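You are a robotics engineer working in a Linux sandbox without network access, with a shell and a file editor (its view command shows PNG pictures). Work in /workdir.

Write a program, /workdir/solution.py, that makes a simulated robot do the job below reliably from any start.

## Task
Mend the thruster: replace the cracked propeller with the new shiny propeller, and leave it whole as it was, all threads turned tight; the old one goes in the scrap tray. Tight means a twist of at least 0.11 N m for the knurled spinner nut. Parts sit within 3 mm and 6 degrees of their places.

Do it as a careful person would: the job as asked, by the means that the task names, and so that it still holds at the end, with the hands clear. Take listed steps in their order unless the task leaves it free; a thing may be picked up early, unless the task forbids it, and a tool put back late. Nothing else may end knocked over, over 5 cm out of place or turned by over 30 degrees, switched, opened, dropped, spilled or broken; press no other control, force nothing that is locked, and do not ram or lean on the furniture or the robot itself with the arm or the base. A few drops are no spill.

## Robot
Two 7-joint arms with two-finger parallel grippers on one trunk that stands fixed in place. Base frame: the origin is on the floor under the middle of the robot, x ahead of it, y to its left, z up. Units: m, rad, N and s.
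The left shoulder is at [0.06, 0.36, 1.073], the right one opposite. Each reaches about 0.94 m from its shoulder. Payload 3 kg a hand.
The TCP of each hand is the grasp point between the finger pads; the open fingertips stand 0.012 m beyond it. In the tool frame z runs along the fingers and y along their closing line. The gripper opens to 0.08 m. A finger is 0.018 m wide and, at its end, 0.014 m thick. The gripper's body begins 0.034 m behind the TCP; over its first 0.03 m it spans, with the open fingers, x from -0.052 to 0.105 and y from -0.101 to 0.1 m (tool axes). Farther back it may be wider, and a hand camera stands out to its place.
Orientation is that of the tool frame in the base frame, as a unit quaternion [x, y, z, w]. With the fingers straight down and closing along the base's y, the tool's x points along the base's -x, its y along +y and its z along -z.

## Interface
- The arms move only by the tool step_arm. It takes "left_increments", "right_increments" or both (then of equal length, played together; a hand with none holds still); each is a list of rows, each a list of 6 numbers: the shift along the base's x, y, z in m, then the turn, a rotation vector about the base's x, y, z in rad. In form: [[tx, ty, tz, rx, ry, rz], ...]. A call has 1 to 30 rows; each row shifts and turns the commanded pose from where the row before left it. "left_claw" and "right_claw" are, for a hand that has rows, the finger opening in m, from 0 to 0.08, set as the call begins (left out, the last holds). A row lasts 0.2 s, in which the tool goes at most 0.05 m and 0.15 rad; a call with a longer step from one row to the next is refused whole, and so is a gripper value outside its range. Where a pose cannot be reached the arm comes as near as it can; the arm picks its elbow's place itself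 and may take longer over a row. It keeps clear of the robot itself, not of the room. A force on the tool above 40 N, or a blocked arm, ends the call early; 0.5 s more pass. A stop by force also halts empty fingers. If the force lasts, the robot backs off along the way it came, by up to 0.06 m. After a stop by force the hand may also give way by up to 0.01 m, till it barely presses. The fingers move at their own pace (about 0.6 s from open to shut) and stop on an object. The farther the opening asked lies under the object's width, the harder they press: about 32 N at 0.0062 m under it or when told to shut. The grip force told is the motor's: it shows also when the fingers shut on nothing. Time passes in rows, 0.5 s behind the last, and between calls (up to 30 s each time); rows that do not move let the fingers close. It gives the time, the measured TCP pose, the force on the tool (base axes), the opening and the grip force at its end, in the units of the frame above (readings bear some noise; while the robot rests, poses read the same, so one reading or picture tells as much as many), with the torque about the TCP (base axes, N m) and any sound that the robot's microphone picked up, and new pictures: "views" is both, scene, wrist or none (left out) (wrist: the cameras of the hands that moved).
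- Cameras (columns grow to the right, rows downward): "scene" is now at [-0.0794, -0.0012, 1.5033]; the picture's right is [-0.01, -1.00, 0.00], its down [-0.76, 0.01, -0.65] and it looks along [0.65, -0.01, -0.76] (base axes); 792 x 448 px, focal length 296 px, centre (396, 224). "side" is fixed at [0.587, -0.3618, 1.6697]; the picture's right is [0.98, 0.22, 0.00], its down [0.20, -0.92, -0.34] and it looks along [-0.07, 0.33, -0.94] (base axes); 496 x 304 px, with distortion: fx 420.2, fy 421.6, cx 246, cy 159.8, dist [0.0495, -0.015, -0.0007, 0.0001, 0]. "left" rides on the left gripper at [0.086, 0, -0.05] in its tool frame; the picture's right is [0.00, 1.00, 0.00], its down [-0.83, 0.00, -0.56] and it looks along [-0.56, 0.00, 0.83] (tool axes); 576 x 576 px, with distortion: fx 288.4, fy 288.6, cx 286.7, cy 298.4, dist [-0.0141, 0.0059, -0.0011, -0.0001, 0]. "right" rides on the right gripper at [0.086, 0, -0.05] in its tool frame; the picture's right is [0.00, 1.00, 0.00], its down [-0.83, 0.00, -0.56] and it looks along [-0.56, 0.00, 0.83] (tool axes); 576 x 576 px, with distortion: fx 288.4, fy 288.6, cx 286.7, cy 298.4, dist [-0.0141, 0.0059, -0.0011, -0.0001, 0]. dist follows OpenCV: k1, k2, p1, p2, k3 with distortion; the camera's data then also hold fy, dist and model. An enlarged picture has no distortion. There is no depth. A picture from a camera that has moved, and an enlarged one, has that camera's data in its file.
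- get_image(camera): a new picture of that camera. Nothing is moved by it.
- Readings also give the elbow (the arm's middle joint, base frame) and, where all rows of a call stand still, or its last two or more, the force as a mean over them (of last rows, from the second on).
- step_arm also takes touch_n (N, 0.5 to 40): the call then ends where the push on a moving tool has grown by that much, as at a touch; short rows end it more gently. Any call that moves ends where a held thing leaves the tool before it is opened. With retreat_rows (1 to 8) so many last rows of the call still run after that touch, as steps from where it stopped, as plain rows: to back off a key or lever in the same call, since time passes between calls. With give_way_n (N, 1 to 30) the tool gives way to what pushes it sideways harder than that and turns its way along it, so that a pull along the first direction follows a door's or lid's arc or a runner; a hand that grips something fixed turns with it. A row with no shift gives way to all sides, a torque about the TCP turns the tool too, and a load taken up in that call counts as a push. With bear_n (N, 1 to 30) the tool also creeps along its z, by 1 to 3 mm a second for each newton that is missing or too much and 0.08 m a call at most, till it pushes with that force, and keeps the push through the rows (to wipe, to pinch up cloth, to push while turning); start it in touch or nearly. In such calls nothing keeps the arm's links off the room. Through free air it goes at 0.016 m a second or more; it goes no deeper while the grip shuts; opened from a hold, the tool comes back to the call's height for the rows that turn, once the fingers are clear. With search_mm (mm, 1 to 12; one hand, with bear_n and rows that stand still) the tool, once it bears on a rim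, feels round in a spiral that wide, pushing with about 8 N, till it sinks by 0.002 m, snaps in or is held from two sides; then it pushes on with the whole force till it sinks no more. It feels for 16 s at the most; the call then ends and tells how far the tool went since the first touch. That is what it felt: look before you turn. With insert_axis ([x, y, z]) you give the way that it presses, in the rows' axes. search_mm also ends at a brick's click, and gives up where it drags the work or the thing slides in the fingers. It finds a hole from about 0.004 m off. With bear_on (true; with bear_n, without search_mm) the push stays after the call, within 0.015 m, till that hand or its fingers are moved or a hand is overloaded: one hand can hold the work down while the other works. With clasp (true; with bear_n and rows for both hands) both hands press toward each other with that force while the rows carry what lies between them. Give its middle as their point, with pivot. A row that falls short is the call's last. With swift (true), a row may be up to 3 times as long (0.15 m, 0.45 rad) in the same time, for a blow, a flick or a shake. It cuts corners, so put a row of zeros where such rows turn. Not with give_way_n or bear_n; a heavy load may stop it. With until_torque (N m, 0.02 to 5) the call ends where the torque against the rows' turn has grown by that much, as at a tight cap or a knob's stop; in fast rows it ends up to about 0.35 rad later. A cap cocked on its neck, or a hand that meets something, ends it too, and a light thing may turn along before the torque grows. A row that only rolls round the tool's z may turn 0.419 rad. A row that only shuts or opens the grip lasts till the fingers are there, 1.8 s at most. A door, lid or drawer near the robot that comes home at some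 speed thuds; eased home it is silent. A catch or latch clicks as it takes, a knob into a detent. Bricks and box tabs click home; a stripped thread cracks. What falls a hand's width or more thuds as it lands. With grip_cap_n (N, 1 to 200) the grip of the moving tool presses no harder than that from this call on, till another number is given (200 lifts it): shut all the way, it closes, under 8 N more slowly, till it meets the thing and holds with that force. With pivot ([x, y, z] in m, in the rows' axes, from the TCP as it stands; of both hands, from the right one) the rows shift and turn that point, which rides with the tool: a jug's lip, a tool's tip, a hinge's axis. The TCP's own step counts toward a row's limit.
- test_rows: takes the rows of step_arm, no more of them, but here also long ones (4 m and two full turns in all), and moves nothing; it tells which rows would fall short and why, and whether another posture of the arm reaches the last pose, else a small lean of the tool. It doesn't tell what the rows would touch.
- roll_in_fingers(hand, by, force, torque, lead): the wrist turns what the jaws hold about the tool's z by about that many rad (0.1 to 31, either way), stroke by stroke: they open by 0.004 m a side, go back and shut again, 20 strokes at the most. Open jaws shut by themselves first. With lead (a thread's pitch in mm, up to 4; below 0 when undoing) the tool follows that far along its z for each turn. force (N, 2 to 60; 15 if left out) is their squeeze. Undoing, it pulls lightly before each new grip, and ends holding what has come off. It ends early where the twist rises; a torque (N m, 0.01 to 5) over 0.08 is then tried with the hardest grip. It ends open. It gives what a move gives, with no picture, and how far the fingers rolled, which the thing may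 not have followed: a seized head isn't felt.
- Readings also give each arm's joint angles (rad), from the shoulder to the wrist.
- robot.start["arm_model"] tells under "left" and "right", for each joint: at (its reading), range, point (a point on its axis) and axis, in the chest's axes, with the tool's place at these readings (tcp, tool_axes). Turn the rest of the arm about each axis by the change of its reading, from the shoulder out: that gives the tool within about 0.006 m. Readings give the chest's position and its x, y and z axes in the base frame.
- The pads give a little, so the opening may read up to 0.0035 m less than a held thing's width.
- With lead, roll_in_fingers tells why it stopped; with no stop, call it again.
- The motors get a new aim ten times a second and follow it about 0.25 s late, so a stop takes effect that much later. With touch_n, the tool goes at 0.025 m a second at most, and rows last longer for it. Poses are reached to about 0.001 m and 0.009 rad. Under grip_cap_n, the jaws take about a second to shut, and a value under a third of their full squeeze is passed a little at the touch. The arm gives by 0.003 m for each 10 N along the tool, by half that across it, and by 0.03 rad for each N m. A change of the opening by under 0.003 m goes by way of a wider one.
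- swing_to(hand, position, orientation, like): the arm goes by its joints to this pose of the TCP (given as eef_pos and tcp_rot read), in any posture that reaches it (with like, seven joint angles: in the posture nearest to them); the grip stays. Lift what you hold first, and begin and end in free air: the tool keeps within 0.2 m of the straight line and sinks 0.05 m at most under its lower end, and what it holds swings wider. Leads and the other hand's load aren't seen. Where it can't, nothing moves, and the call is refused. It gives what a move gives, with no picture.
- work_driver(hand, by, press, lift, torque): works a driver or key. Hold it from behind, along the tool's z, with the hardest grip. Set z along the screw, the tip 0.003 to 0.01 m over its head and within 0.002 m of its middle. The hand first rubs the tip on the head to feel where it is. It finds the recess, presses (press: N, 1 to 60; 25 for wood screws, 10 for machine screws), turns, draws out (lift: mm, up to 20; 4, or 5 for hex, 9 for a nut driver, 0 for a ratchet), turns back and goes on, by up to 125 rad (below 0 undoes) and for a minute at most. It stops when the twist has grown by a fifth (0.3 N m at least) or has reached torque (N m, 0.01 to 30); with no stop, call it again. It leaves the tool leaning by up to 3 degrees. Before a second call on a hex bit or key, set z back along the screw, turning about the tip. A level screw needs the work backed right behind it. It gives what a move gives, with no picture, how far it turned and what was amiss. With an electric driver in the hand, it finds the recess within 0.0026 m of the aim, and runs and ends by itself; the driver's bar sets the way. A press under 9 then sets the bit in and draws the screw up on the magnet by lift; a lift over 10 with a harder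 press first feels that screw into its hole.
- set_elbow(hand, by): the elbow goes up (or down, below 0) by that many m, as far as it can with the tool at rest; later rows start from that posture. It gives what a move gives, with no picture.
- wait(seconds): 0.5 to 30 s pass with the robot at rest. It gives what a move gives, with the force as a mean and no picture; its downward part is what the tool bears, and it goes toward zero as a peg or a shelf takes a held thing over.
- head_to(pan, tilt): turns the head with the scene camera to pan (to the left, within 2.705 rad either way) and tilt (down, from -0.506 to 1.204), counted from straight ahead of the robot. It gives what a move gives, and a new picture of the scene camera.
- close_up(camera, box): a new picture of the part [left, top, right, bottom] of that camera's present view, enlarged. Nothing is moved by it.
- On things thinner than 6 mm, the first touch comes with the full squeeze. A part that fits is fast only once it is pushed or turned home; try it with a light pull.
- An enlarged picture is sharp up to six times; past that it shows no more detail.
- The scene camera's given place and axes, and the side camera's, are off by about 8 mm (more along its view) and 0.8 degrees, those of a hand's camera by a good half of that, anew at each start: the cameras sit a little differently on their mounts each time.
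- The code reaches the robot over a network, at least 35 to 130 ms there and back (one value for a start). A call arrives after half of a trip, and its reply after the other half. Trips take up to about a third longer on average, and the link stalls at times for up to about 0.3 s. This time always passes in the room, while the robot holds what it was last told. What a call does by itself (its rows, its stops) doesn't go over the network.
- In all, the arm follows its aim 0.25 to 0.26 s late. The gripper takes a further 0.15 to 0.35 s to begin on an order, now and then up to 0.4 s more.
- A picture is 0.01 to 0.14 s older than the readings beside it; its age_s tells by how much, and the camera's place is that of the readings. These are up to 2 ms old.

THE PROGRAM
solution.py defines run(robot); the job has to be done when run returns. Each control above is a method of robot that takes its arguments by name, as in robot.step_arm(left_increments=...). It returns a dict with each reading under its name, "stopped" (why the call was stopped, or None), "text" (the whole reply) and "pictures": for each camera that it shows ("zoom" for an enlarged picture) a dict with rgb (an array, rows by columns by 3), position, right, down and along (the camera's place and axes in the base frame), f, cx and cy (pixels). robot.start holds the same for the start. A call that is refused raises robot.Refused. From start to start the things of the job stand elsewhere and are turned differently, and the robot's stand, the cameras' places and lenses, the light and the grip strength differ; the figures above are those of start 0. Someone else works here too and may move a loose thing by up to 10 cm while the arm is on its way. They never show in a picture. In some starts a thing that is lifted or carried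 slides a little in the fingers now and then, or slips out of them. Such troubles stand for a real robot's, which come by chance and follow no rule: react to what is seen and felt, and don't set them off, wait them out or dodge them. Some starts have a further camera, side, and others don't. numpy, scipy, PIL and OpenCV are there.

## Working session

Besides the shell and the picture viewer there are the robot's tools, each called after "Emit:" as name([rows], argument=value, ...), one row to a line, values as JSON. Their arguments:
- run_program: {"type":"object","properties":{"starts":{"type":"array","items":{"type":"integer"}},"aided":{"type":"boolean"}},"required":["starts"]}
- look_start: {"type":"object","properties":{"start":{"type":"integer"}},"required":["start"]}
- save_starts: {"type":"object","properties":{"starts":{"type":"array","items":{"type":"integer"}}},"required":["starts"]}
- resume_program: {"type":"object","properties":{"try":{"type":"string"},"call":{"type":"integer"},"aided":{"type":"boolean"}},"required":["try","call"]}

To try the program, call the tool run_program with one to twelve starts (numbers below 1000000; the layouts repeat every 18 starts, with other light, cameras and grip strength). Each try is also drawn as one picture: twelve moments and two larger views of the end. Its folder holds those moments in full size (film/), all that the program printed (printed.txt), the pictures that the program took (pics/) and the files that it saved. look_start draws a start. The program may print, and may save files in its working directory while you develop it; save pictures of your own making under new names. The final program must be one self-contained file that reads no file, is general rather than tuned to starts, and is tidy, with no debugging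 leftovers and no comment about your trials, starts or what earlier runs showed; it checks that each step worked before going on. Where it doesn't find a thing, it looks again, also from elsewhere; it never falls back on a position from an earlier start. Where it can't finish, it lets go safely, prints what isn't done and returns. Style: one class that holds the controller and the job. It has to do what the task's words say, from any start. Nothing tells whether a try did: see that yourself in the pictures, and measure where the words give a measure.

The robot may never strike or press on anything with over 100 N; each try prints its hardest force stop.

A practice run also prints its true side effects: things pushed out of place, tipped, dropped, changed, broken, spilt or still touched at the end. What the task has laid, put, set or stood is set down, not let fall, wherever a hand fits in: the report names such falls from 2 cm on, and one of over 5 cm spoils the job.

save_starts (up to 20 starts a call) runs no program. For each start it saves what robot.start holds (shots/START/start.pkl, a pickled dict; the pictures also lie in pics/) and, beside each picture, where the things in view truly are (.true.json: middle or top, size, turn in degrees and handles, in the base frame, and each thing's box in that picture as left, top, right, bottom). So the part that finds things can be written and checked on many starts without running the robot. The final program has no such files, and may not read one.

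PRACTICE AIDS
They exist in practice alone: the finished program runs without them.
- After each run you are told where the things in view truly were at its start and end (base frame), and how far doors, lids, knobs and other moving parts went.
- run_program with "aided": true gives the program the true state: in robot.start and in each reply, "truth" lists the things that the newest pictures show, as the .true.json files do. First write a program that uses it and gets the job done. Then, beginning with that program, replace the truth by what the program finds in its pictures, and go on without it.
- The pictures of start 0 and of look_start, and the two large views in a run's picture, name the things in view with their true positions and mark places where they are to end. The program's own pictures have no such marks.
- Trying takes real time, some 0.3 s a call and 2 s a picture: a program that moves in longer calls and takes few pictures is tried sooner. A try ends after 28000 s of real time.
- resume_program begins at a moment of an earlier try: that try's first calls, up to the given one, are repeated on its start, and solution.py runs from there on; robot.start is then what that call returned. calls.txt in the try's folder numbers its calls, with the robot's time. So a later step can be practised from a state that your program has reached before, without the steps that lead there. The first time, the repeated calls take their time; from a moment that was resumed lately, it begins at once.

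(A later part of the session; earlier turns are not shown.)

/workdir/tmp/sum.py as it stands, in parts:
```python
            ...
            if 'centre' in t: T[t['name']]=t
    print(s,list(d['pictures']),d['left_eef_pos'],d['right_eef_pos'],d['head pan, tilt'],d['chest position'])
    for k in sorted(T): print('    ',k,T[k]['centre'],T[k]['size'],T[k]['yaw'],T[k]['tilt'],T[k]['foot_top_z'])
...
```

View /workdir/tmp/scenes0.png

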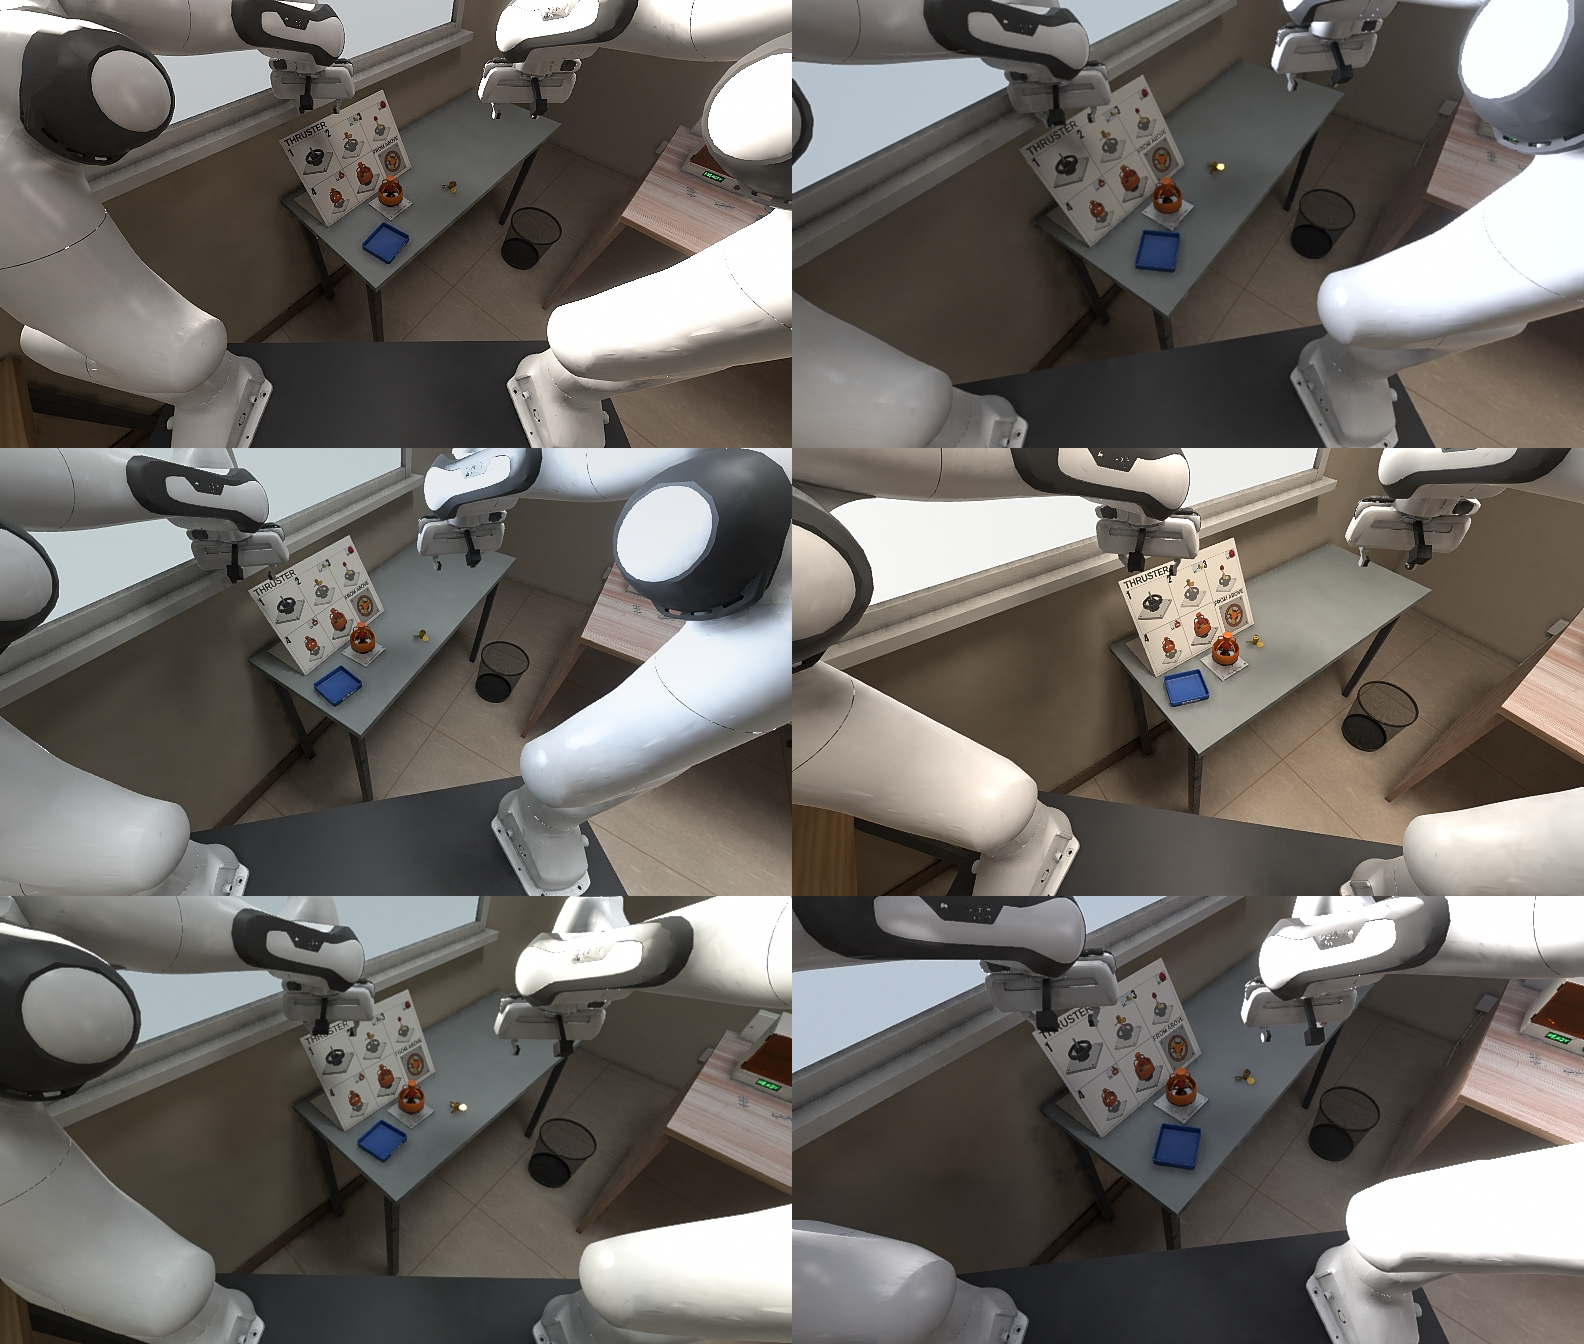

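View /workdir/tmp/scenes1.png

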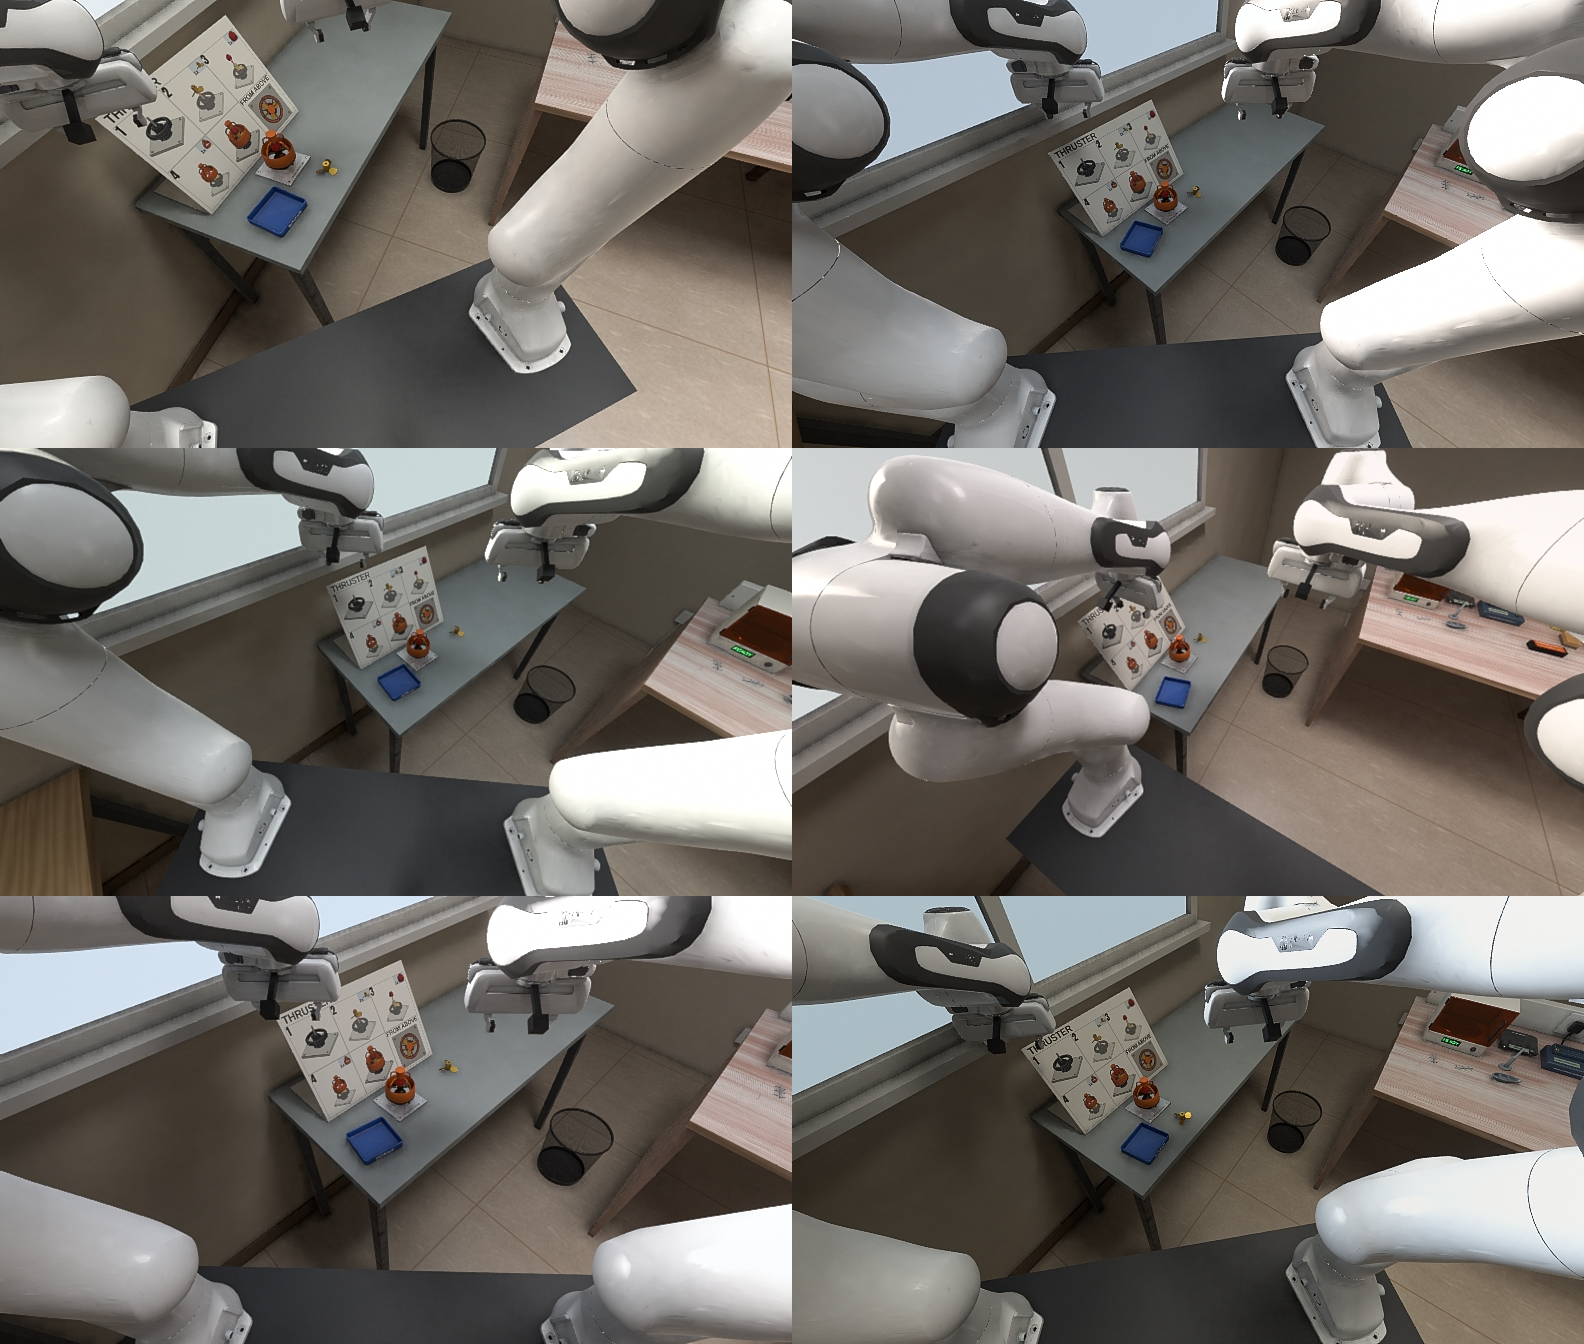

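```bash
cd /workdir; cat > tmp/base.py <<'E'
import numpy as np, cv2, pickle
from scipy.spatial.transform import Rotation as Rot
from PIL import Image
def Rz(a): return Rot.from_rotvec([0,0,a]).as_matrix()
DOWN=np.array([[-1.,0,0],[0,1,0],[0,0,-1]])
class B:
    def __init__(s,robot):
        s.r=robot; s.last=robot.start; s.n=0
        s.p={h:np.array(robot.start[h+'_eef_pos']) for h in('left','right')}
        s.R={h:Rot.from_quat(robot.start[h+'_tcp_rot']).as_matrix() for h in('left','right')}
    def sync(s,h):
        s.p[h]=np.array(s.last[h+'_eef_pos']); s.R[h]=Rot.from_quat(s.last[h+'_tcp_rot']).as_matrix()
    def rep(s,tag,h):
        o=s.last
        print(tag,'t',o['time'],'p',o[h+'_eef_pos'],'q',o[h+'_tcp_rot'],'F',o[h+'_contact_force'],'M',o[h+'_moment'],'w',o[h+'_gripper_width'],'g',o[h+'_grasp_force'],'j',o[h+'_joint angles'],'STOP',o['stopped'])
    def go(s,h,p,R=None,claw=None,step=0.04,rstep=0.12,tag='go',**kw):
        s.sync(h)
        p=np.array(p,float); R=s.R[h] if R is None else R
        d=p-s.p[h]; rv=Rot.from_matrix(R@s.R[h].T).as_rotvec()
        n=max(1,int(np.ceil(max(np.linalg.norm(d)/step,np.linalg.norm(rv)/rstep))))
        rows=[list(np.r_[d,rv]/n)]*n
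        while rows:
            a={h+'_increments':rows[:30]}; rows=rows[30:]
            if claw is not None: a[h+'_claw']=claw
            s.last=s.r.step_arm(**a,**kw)
            if s.last['stopped']: break
        s.rep(tag,h)
        return s.last
    def pos(s,h): return np.array(s.last[h+'_eef_pos'])
    def save(s,pic,name):
        pickle.dump(pic,open(name+'.pkl','wb')); Image.fromarray(pic['rgb']).save(name+'.png')
    def shot(s,cam,name):
        o=s.r.get_image(camera=cam); s.save(o['pictures'][cam],name); return o['pictures'][cam]
    def zoom(s,cam,pic,P,half,name):
        u,v=proj(pic,P); H,W=pic['rgb'].shape[:2]
        u=min(max(u,half),W-half); v=min(max(v,half),H-half)
        o=s.r.close_up(camera=cam,box=[int(u-half),int(v-half),int(u+half),int(v+half)]); s.save(o['pictures']['zoom'],name); return o['pictures']['zoom']
def proj(c,P):
    d=np.array(P)-c['position']; z=d@c['along']
    return c['cx']+c['f']*(d@c['right'])/z, c['cy']+c['f']*(d@c['down'])/z
E
cat tmp/base.py > solution.py; cat >> solution.py <<'E'
def run(robot):
    b=B(robot); h='right'
    C=np.array([0.636,0,0.82]); L=np.array([0.747,0.131,0.873])
    b.go('left',[0.45,0.42,1.15])
    # tool x toward the front of the thruster
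    R=Rz(np.radians(45))@DOWN
    b.go(h,[0.56,-0.08,1.05],R)
    p=b.shot(h,'a0')
    o=robot.close_up(camera=h,box=[60,150,300,390]); b.save(o['pictures']['zoom'],'a1'); print(o['text']); print({k:v for k,v in o['pictures']['zoom'].items() if k!='rgb'},o['pictures']['zoom']['rgb'].shape)
    o=robot.close_up(camera=h,box=[270,150,510,390]); b.save(o['pictures']['zoom'],'a2')
    # frontal view of leaflet
    f=np.array([np.cos(np.pi/4),np.sin(np.pi/4),0])
    side=np.array([-f[1],f[0],0])
    R2=Rot.from_rotvec(-side*np.radians(25)).as_matrix()@R
    b.go(h,C-f*0.08+[0,0,0.14],R2)
    p=b.shot(h,'b0')
    for i,bx in enumerate([[60,100,288,328],[288,100,516,328],[60,250,288,478],[288,250,516,478]]):
        o=robot.close_up(camera=h,box=bx); b.save(o['pictures']['zoom'],f'b{i+1}')
    b.go(h,C-f*0.08+[0,0,0.06],R2)
    p=b.shot(h,'c0'); b.zoom(h,p,C-[0,0,0.01],130,'c1')
    b.go(h,C+[0,0,0.14],R)
    b.go(h,C+[0,0,0.08],R)
    p=b.shot(h,'d0'); b.zoom(h,p,C,130,'d1')
    b.go(h,C+f*0.05+[0,0,0.14],R)
    p=b.shot(h,'e0'); b.zoom(h,p,C,90,'e1')
    P=np.array([0.722,-0.217,0.753])
    b.go(h,P+[0,0,0.2],R)
    b.go(h,P+[0,0,0.05],R)
    p=b.shot(h,'f0'); b.zoom(h,p,P,90,'f1')
    b.go(h,P+f*0.086+[0,0,0.08],R)
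    p=b.shot(h,'g0'); b.zoom(h,p,P,90,'g1')
    b.go(h,P+[0,0,0.3],R)
E
```

```text
(no output)
```

Emit:
run_program(starts=[0], aided=true)

```text
start 0: the program ran to its end; ended at 21 s after 29 calls; force stops 0; side effects: none; picture: runs/002_start0/film.png
truly, at the start (base frame, m): shiny propeller middle [0.722, -0.217, 0.753], turned 78.0 degrees; knurled spinner nut middle [0.636, 0.0, 0.825], turned -45.0 degrees; duct guard middle [0.636, 0.0, 0.823], turned -45.0 degrees; cracked propeller middle [0.641, -0.004, 0.801], turned -45.0 degrees; scrap tray top [0.462, 0.014, 0.744], turned -35.0 degrees; thruster leaflet middle [0.747, 0.131, 0.873], turned -43.0 degrees; scrap tray middle [0.462, 0.014, 0.752], turned -35.0 degrees
truly, at the end (base frame, m): shiny propeller middle [0.722, -0.217, 0.753], turned 78.0 degrees; knurled spinner nut middle [0.636, 0.0, 0.825], turned -45.0 degrees; duct guard middle [0.636, 0.0, 0.823], turned -45.0 degrees; cracked propeller middle [0.641, -0.004, 0.801], turned -45.0 degrees; scrap tray top [0.462, 0.014, 0.744], turned -35.0 degrees; thruster leaflet middle [0.747, 0.131, 0.873], turned -43.0 degrees
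go t 2.2 p [0.4503, 0.4204, 1.1484] q [0.0, 1.0, -0.001, 0.001] F [-0.1, -0.3, -0.4] M [0.04, 0.02, 0.02] w 0.0797 g 0.1 j [-0.003, -0.524, -0.127, 2.384, -0.063, 1.276, -0.096] STOP None
go t 4.1 p [0.5573, -0.0796, 1.0512] q [-0.385, 0.923, 0.0, 0.0] F [-0.9, 0.6, 0.6] M [-0.01, -0.01, 0.03] w 0.08 g 0.2 j [0.274, 0.091, 0.246, 2.011, -0.026, 1.042, -0.26] STOP None
2.38 times; it has an f, cx and cy of its own
{'position': array([ 0.497 , -0.1408,  1.102 ]), 'right': array([-0.7098,  0.7044,  0.0019]), 'down': array([0.5827, 0.5855, 0.5636]), 'along': array([ 0.3958,  0.4011, -0.8261]), 'f': 687.0, 'cx': 544.1, 'cy': 355.3, 'age_s': 0.039} (576, 576, 3)
go t 6.5 p [0.5813, -0.056, 0.9598] q [-0.371, 0.903, 0.084, 0.198] F [0.1, -0.1, 0.0] M [-0.02, 0.03, -0.02] w 0.08 g 0.0 j [0.232, 0.195, 0.304, 2.295, 0.229, 0.246, -0.471] STOP None
go t 8.6 p [0.5803, -0.0555, 0.8797] q [-0.372, 0.902, 0.082, 0.202] F [-0.7, 0.4, -0.2] M [-0.06, -0.01, -0.05] w 0.08 g 0.0 j [0.248, 0.384, 0.293, 2.3, 0.206, 0.047, -0.487] STOP None
go t 10.6 p [0.6364, -0.0008, 0.9591] q [-0.383, 0.924, -0.001, 0.0] F [-0.5, -0.2, -0.3] M [-0.01, 0.0, 0.02] w 0.08 g 0.1 j [0.504, 0.508, 0.065, 1.649, -0.038, 0.986, -0.206] STOP None
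go t 11.5 p [0.6356, -0.0, 0.8998] q [-0.383, 0.924, 0.0, 0.001] F [0.8, 0.3, -0.4] M [0.01, -0.01, -0.03] w 0.08 g 0.0 j [0.504, 0.588, 0.065, 1.682, -0.047, 0.869, -0.201] STOP None
go t 13.0 p [0.67, 0.0349, 0.9614] q [-0.383, 0.924, 0.001, -0.003] F [0.5, -0.5, -0.1] M [0.03, 0.02, -0.01] w 0.08 g 0.0 j [0.52, 0.668, 0.073, 1.375, -0.045, 1.105, -0.19] STOP None
go t 15.4 p [0.7225, -0.2178, 0.9514] q [-0.386, 0.923, 0.002, 0.002] F [-0.3, 0.7, -0.2] M [-0.05, -0.01, 0.0] w 0.08 g 0.1 j [0.199, 0.51, 0.012, 1.667, -0.003, 0.962, -0.579] STOP None
go t 16.8 p [0.7242, -0.2179, 0.8052] q [-0.38, 0.925, 0.001, 0.001] F [0.0, 0.2, 0.7] M [-0.01, 0.01, -0.03] w 0.08 g 0.0 j [0.222, 0.754, -0.012, 1.67, 0.016, 0.719, -0.579] STOP None
go t 18.4 p [0.7809, -0.1552, 0.831] q [-0.384, 0.923, -0.002, -0.003] F [0.7, 0.4, 0.2] M [-0.02, 0.01, -0.01] w 0.08 g 0.1 j [0.283, 0.93, -0.007, 1.264, 0.0, 0.953, -0.51] STOP None
go t 20.6 p [0.7232, -0.2178, 1.0538] q [-0.381, 0.925, -0.001, 0.002] F [0.4, 0.8, 0.5] M [0.01, 0.01, -0.03] w 0.08 g 0.0 j [0.218, 0.414, -0.007, 1.545, 0.002, 1.18, -0.571] STOP None
```

```bash
cd /workdir; ls runs/002_start0 runs/002_start0/*; cat > tmp/mont.py <<'E'
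import sys
from PIL import Image
out=sys.argv[1]; cols=int(sys.argv[2]); fs=sys.argv[3:]
ims=[Image.open(f).convert('RGB') for f in fs]
w=max(i.width for i in ims); h=max(i.height for i in ims)
rows=(len(ims)+cols-1)//cols
M=Image.new('RGB',(w*cols,h*rows))
for k,i in enumerate(ims): M.paste(i,((k%cols)*w,(k//cols)*h))
M.save(out)
E
cd runs/002_start0; D=$(dirname $(find . -name a0.png)); cd $D; python3 /workdir/tmp/mont.py /workdir/tmp/m1.png 2 b1.png b2.png b3.png b4.png;  python3 /workdir/tmp/mont.py /workdir/tmp/m2.png 3 c0.png c1.png d1.png e1.png f1.png g1.png
```

```text
runs/002_start0/a0.pkl
runs/002_start0/a0.png
runs/002_start0/a1.pkl
runs/002_start0/a1.png
runs/002_start0/a2.pkl
runs/002_start0/a2.png
runs/002_start0/b0.pkl
runs/002_start0/b0.png
runs/002_start0/b1.pkl
runs/002_start0/b1.png
runs/002_start0/b2.pkl
runs/002_start0/b2.png
runs/002_start0/b3.pkl
runs/002_start0/b3.png
runs/002_start0/b4.pkl
runs/002_start0/b4.png
runs/002_start0/c0.pkl
runs/002_start0/c0.png
runs/002_start0/c1.pkl
runs/002_start0/c1.png
runs/002_start0/calls.txt
runs/002_start0/d0.pkl
runs/002_start0/d0.png
runs/002_start0/d1.pkl
runs/002_start0/d1.png
runs/002_start0/e0.pkl
runs/002_start0/e0.png
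runs/002_start0/e1.pkl
runs/002_start0/e1.png
runs/002_start0/f0.pkl
runs/002_start0/f0.png
runs/002_start0/f1.pkl
runs/002_start0/f1.png
runs/002_start0/film.png
runs/002_start0/g0.pkl
runs/002_start0/g0.png
runs/002_start0/g1.pkl
runs/002_start0/g1.png
runs/002_start0/printed.txt
runs/002_start0/solution.py

runs/002_start0:
a0.pkl
a0.png
a1.pkl
a1.png
a2.pkl
a2.png
b0.pkl
b0.png
b1.pkl
b1.png
b2.pkl
b2.png
b3.pkl
b3.png
b4.pkl
b4.png
c0.pkl
c0.png
c1.pkl
c1.png
calls.txt
d0.pkl
d0.png
d1.pkl
d1.png
e0.pkl
e0.png
e1.pkl
e1.png
f0.pkl
f0.png
f1.pkl
f1.png
film
film.png
g0.pkl
g0.png
g1.pkl
g1.png
pics
printed.txt
solution.py

runs/002_start0/film:
00_0s.png
01_0s.png
02_7s.png
03_7s.png
04_7s.png
05_12s.png
06_12s.png
07_17s.png
08_17s.png
09_17s.png
10_21s.png
11_21s.png

runs/002_start0/pics:
000_left.json
000_left.png
000_right.json
000_right.png
000_scene.json
000_scene.png
000_side.json
000_side.png
003_right.json
003_right.png
004_zoom.json
004_zoom.png
005_zoom.json
005_zoom.png
008_right.json
008_right.png
009_zoom.json
009_zoom.png
010_zoom.json
010_zoom.png
011_zoom.json
011_zoom.png
012_zoom.json
012_zoom.png
014_right.json
014_right.png
015_zoom.json
015_zoom.png
018_right.json
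018_right.png
020_zoom.json
020_zoom.png
022_right.json
022_right.png
023_zoom.json
023_zoom.png
027_right.json
027_right.png
028_zoom.json
028_zoom.png
030_right.json
030_right.png
031_zoom.json
031_zoom.png
```

View /workdir/tmp/m1.png

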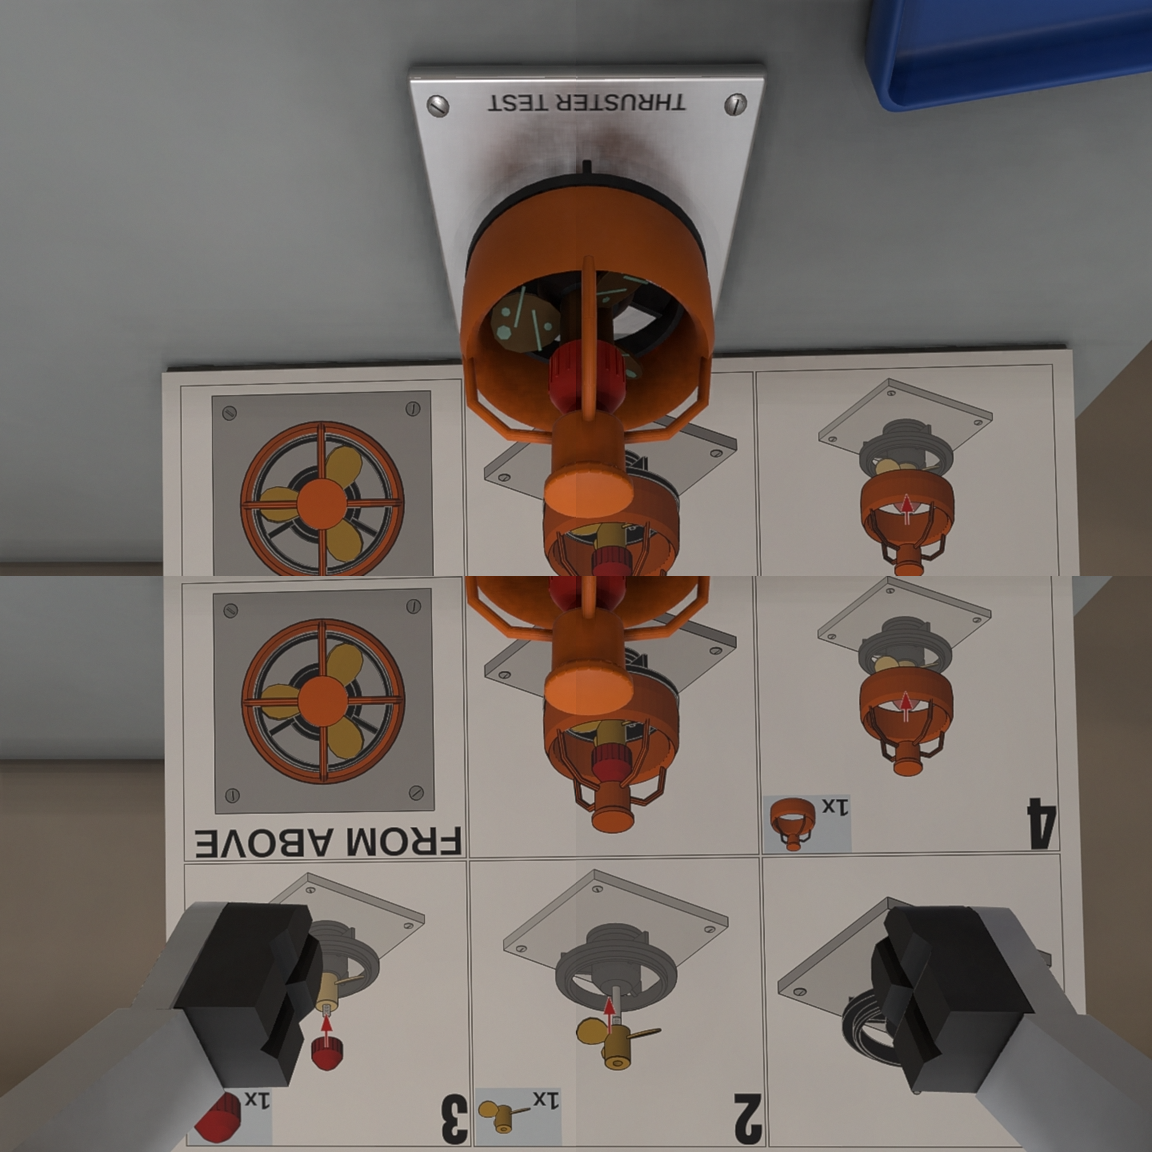

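View /workdir/tmp/m2.png

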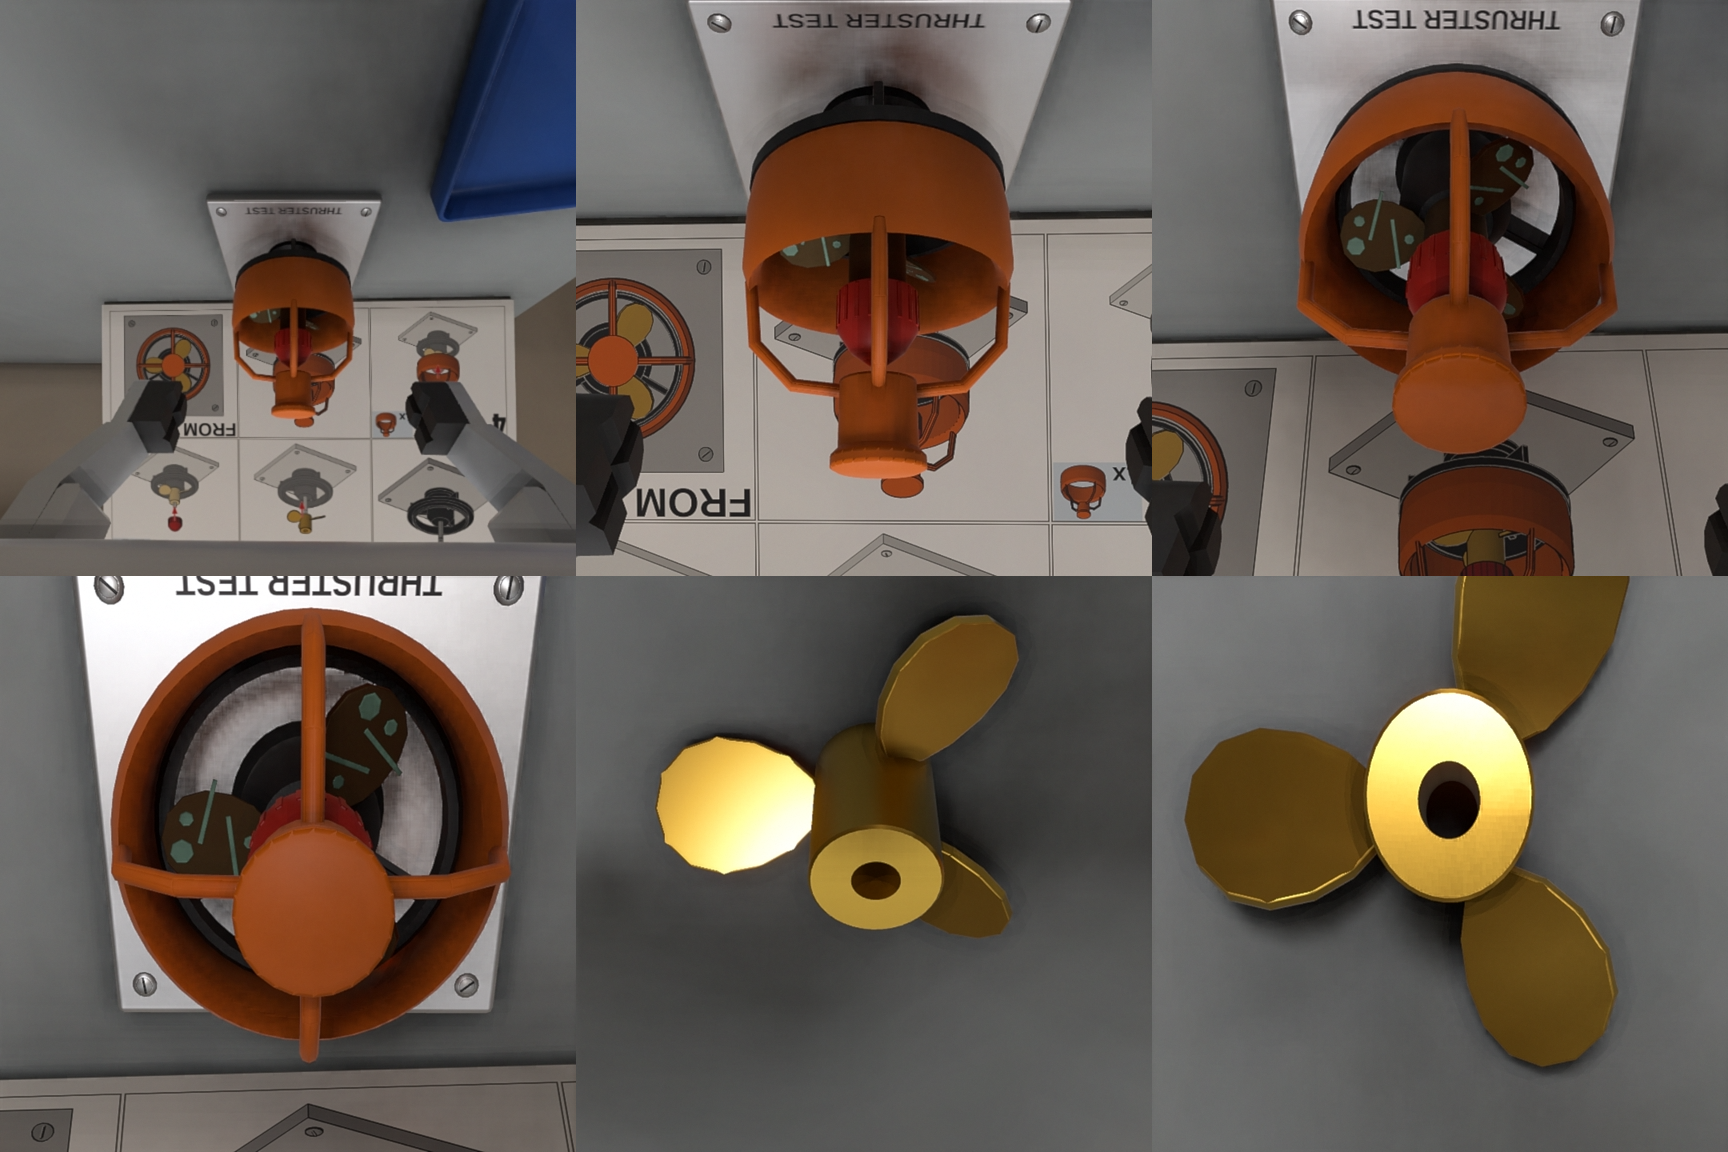

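```bash
cd /workdir; cat tmp/base.py > solution.py; cat >> solution.py <<'E'
def run(robot):
    b=B(robot); h='right'
    C=np.array([0.6364,0,0.0]); Z=np.array([0,0,1.])
    f=np.array([np.cos(np.pi/4),np.sin(np.pi/4),0]); side=np.array([-f[1],f[0],0])
    b.go('left',[0.45,0.42,1.15])
    R=Rz(np.radians(45))@DOWN
    b.go(h,C+Z*1.0,R)
    b.go(h,C+Z*0.90,R,claw=0.05)
    b.go(h,C+Z*0.857,R,step=0.01,touch_n=5)
    b.go(h,C+Z*0.857,R)
    p=b.shot(h,'a0'); b.zoom(h,p,C+Z*0.84,130,'a1')
    b.last=robot.step_arm(right_increments=[[0]*6]*3,right_claw=0.0); b.rep('grip',h)
    p=b.shot(h,'b0'); b.zoom(h,p,C+Z*0.84,130,'b1')
    for i in range(5):
        b.last=robot.step_arm(right_increments=[[0,0,0.002,0,0,0],[0]*6,[0]*6],touch_n=20); b.rep('lift',h)
        print(b.last['text'].split('\n')[-1])
        if b.last['stopped']: return
    b.go(h,C+Z*0.95,R,step=0.01,touch_n=15)
    p=b.shot(h,'c0')
    G=C-side*0.13-f*0.03
    b.go(h,G+Z*0.95,R)
    b.go(h,G+Z*0.83,R)
    b.go(h,G+Z*0.80,R,step=0.004,touch_n=3)
    b.last=robot.step_arm(right_increments=[[0]*6]*3,right_claw=0.06); b.rep('open',h)
    b.go(h,G+Z*0.95,R)
    b.go(h,C+Z*0.95,R,claw=0.08)
    b.go(h,C+Z*0.865,R)
    p=b.shot(h,'d0'); b.zoom(h,p,C+Z*0.81,110,'d1')
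    R2=Rot.from_rotvec(-side*np.radians(25)).as_matrix()@R
    b.go(h,C-f*0.06+Z*0.86,R2)
    p=b.shot(h,'e0'); b.zoom(h,p,C+Z*0.80,100,'e1')
    b.go(h,C+Z*0.90,R)
    b.go(h,C+Z*0.827,R,claw=0.05,step=0.02)
    b.go(h,C+Z*0.827,R)
    p=b.shot(h,'f0'); b.zoom(h,p,C+Z*0.82,110,'f1')
    o=b.last=robot.roll_in_fingers(hand=h,by=-6.28,force=20,lead=-1.0); b.rep('roll',h); print(o['text']); print(o.keys())
    p=b.shot(h,'g0'); b.zoom(h,p,C+Z*0.82,110,'g1')
E
```

```text
(no output)
```

Emit:
run_program(starts=[0], aided=true)

```text
start 0: the program ran to its end; ended at 71 s after 37 calls; force stops 0; side effects: none; picture: runs/003_start0/film.png
truly, at the start (base frame, m): shiny propeller middle [0.722, -0.217, 0.753], turned 78.0 degrees; knurled spinner nut middle [0.636, 0.0, 0.825], turned -45.0 degrees; duct guard middle [0.636, 0.0, 0.823], turned -45.0 degrees; cracked propeller middle [0.641, -0.004, 0.801], turned -45.0 degrees; scrap tray top [0.462, 0.014, 0.744], turned -35.0 degrees; thruster leaflet middle [0.747, 0.131, 0.873], turned -43.0 degrees; scrap tray middle [0.462, 0.014, 0.752], turned -35.0 degrees
truly, at the end (base frame, m): shiny propeller middle [0.722, -0.217, 0.753], turned 78.0 degrees; knurled spinner nut middle [0.636, 0.0, 0.826], turned -65.0 degrees; duct guard middle [0.708, -0.113, 0.782], turned -45.0 degrees; cracked propeller middle [0.641, -0.004, 0.801], turned -45.0 degrees; scrap tray top [0.462, 0.014, 0.744], turned -35.0 degrees; thruster leaflet middle [0.747, 0.131, 0.873], turned -43.0 degrees; scrap tray middle [0.462, 0.014, 0.752], turned -35.0 degrees
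None
go t 31.8 p [0.636, 0.002, 0.8666] q [-0.384, 0.923, 0.003, 0.001] F [0.0, 0.5, 0.7] M [-0.03, -0.02, -0.02] w 0.0802 g 0.1 j [0.358, 0.658, 0.232, 1.681, -0.185, 0.822, -0.119] STOP None
go t 33.8 p [0.5943, -0.043, 0.8596] q [-0.375, 0.901, 0.082, 0.201] F [-0.6, -0.3, 1.0] M [-0.05, 0.02, 0.02] w 0.0802 g 0.0 j [0.176, 0.483, 0.325, 2.227, -0.134, 0.038, -0.22] STOP None
go t 35.6 p [0.6344, 0.0011, 0.9001] q [-0.382, 0.924, 0.0, -0.001] F [-1.3, -0.3, 0.4] M [0.0, 0.05, -0.02] w 0.0802 g 0.0 j [0.351, 0.602, 0.244, 1.679, -0.175, 0.885, -0.119] STOP None
go t 37.0 p [0.6382, -0.0012, 0.8275] q [-0.382, 0.924, 0.0, -0.001] F [0.5, 0.3, -0.5] M [-0.01, -0.02, -0.04] w 0.05 g 0.0 j [0.363, 0.73, 0.218, 1.667, -0.206, 0.77, -0.108] STOP None
go t 37.8 p [0.6363, -0.0005, 0.8264] q [-0.382, 0.924, 0.0, -0.001] F [0.0, -0.2, 0.5] M [0.01, 0.02, -0.01] w 0.05 g 0.0 j [0.367, 0.728, 0.218, 1.672, -0.206, 0.764, -0.105] STOP None
roll t 70.9 p [0.6363, -0.0002, 0.8274] q [0.928, 0.372, 0.001, -0.003] F [-0.5, -0.1, -0.3] M [0.0, 0.0, -0.01] w 0.0366 g 0.1 j [-0.058, 0.892, 0.735, 1.641, -0.721, 0.895, -2.944] STOP None
time: 70.9
left_eef_pos: [0.4511, 0.4199, 1.1496]
left_tcp_rot: [0.0, 1.0, 0.0, 0.0]
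left_contact_force: [-0.6, -0.9, 0.3]
left_mean force: [0.0, -0.12, 0.06]
left_moment: [0.01, 0.03, 0.01]
left_gripper_width: 0.0797
left_grasp_force: 0.0
left_joint angles: [-0.003, -0.518, -0.124, 2.379, -0.065, 1.279, -0.093]
left_elbow: [-0.0282, 0.3677, 1.3884]
right_eef_pos: [0.6363, -0.0002, 0.8274]
right_tcp_rot: [0.928, 0.372, 0.001, -0.003]
right_contact_force: [-0.5, -0.1, -0.3]
right_mean force: [-0.07, -0.04, -0.08]
right_moment: [0.0, 0.0, -0.01]
right_gripper_width: 0.0366
right_grasp_force: 0.1
right_joint angles: [-0.058, 0.892, 0.735, 1.641, -0.721, 0.895, -2.944]
right_elbow: [0.347, -0.3202, 1.2274]
chest position: [-0.0001, -0.0001, 1.0731]
chest axes: [[1.0, 0.0, 0.0], [0.0, 1.0, 0.0], [0.0, 0.0, 1.0]]
head pan, tilt: [-0.014, 0.859]
fingers rolled: -6.283
strokes: 4
dict_keys(['stopped', 'text', 'time', 'left_eef_pos', 'left_tcp_rot', 'left_contact_force', 'left_mean force', 'left_moment', 'left_gripper_width', 'left_grasp_force', 'left_joint angles', 'left_elbow', 'right_eef_pos', 'right_tcp_rot', 'right_contact_force', 'right_mean force', 'right_moment', 'right_gripper_width', 'right_grasp_force', 'right_joint angles', 'right_elbow', 'chest position', 'chest axes', 'head pan, tilt', 'fingers rolled', 'strokes', 'truth', 'pictures'])
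```

```bash
cd /workdir/runs/003_start0; head -22 printed.txt | cut -c1-220; cat calls.txt | cut -c1-150| tail -12; python3 /workdir/tmp/mont.py /workdir/tmp/m2.png 3 a1.png b1.png d1.png e1.png f1.png g1.png
```

```text
go t 2.2 p [0.4503, 0.4204, 1.1484] q [0.0, 1.0, -0.001, 0.001] F [-0.1, -0.3, -0.4] M [0.04, 0.02, 0.02] w 0.0797 g 0.1 j [-0.003, -0.524, -0.127, 2.384, -0.063, 1.276, -0.096] STOP None
go t 4.9 p [0.6348, 0.0009, 1.0] q [-0.383, 0.924, 0.0, -0.001] F [-0.8, 0.7, 0.2] M [-0.02, 0.0, 0.03] w 0.08 g 0.2 j [0.339, 0.476, 0.267, 1.607, -0.138, 1.079, -0.143] STOP None
go t 6.2 p [0.6371, -0.0002, 0.9009] q [-0.383, 0.924, 0.0, -0.001] F [-0.6, 0.7, 0.5] M [-0.04, 0.03, -0.02] w 0.05 g 0.2 j [0.351, 0.606, 0.241, 1.67, -0.176, 0.89, -0.122] STOP None
go t 8.6 p [0.6372, -0.0008, 0.8562] q [-0.383, 0.924, 0.0, 0.0] F [-1.3, -0.5, 2.7] M [-0.01, 0.09, 0.01] w 0.05 g 0.2 j [0.36, 0.675, 0.227, 1.677, -0.195, 0.812, -0.113] STOP None
go t 9.3 p [0.6361, -0.0008, 0.8562] q [-0.383, 0.924, 0.0, -0.001] F [-0.3, 0.1, -0.2] M [-0.02, 0.01, -0.02] w 0.05 g 0.0 j [0.36, 0.674, 0.227, 1.682, -0.195, 0.81, -0.112] STOP None
grip t 11.4 p [0.636, -0.0003, 0.8577] q [-0.383, 0.924, -0.001, 0.002] F [-1.3, 0.5, 2.8] M [0.02, 0.04, -0.03] w 0.0252 g 31.8 j [0.36, 0.668, 0.227, 1.686, -0.197, 0.805, -0.11] STOP None
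lift t 13.0 p [0.6359, -0.0003, 0.8577] q [-0.383, 0.924, -0.001, 0.002] F [0.6, 1.0, -3.3] M [0.04, 0.06, -0.03] w 0.0252 g 32.2 j [0.36, 0.668, 0.227, 1.688, -0.197, 0.805, -0.11] STOP None
head pan, tilt: [-0.014, 0.859]
lift t 14.2 p [0.636, -0.0003, 0.8594] q [-0.383, 0.924, -0.002, 0.003] F [0.3, -0.5, -0.1] M [0.0, -0.01, 0.01] w 0.0252 g 31.8 j [0.361, 0.665, 0.227, 1.688, -0.199, 0.806, -0.11] STOP None
heard: pop
lift t 15.4 p [0.6361, -0.0003, 0.8625] q [-0.383, 0.924, -0.002, 0.003] F [-0.7, 0.3, 0.4] M [-0.01, 0.01, -0.01] w 0.0252 g 32.1 j [0.36, 0.66, 0.227, 1.688, -0.197, 0.812, -0.11] STOP None
head pan, tilt: [-0.014, 0.859]
lift t 16.6 p [0.6361, -0.0004, 0.8644] q [-0.383, 0.924, -0.002, 0.003] F [0.3, -0.6, -0.7] M [0.0, 0.02, -0.03] w 0.0252 g 32.0 j [0.36, 0.656, 0.229, 1.688, -0.195, 0.815, -0.112] STOP None
head pan, tilt: [-0.014, 0.859]
lift t 17.7 p [0.6361, -0.0006, 0.8663] q [-0.383, 0.924, -0.002, 0.003] F [-0.3, -0.4, -0.9] M [-0.02, 0.02, 0.02] w 0.0252 g 31.8 j [0.36, 0.654, 0.229, 1.688, -0.195, 0.819, -0.112] STOP None
head pan, tilt: [-0.014, 0.859]
go t 21.6 p [0.6366, -0.001, 0.9507] q [-0.383, 0.924, 0.001, -0.001] F [-0.6, 0.6, -0.3] M [-0.01, 0.04, 0.02] w 0.0252 g 32.2 j [0.34, 0.532, 0.255, 1.651, -0.154, 0.981, -0.14] STOP None
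go t 23.2 p [0.7069, -0.1103, 0.9493] q [-0.38, 0.925, 0.002, -0.001] F [0.7, -0.1, -0.3] M [-0.06, -0.04, -0.01] w 0.0252 g 31.8 j [0.192, 0.574, 0.213, 1.58, -0.131, 1.004, -0.339] STOP None
go t 24.4 p [0.7067, -0.1131, 0.8271] q [-0.384, 0.923, -0.001, 0.0] F [0.2, -0.2, -1.2] M [-0.01, 0.0, 0.0] w 0.0252 g 31.9 j [0.211, 0.759, 0.18, 1.609, -0.175, 0.789, -0.323] STOP None
go t 26.1 p [0.7081, -0.1139, 0.8175] q [-0.384, 0.923, -0.001, 0.0] F [-0.4, 0.0, -0.3] M [0.0, -0.04, -0.01] w 0.0252 g 31.7 j [0.213, 0.778, 0.176, 1.6, -0.178, 0.778, -0.321] STOP stopped in row 5 (right hand): the f
open t 27.9 p [0.7081, -0.1139, 0.8175] q [-0.384, 0.923, -0.001, 0.0] F [0.6, -0.2, 0.4] M [0.02, -0.03, 0.02] w 0.06 g 0.1 j [0.213, 0.778, 0.176, 1.6, -0.178, 0.778, -0.323] STOP None
go t 29.2 p [0.7079, -0.1137, 0.9512] q [-0.384, 0.923, 0.0, -0.001] F [-0.6, 0.1, -1.1] M [-0.01, 0.01, 0.0] w 0.06 g 0.0 j [0.19, 0.569, 0.209, 1.583, -0.134, 1.005, -0.347] STOP None
26 32.1 s close_up
27 33.8 s step_arm
28 33.9 s get_image
29 34.1 s close_up
30 35.6 s step_arm
31 37.0 s step_arm
32 37.8 s step_arm
33 37.8 s get_image
34 38.1 s close_up
35 70.9 s roll_in_fingers
36 71.0 s get_image
37 71.2 s close_up
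```

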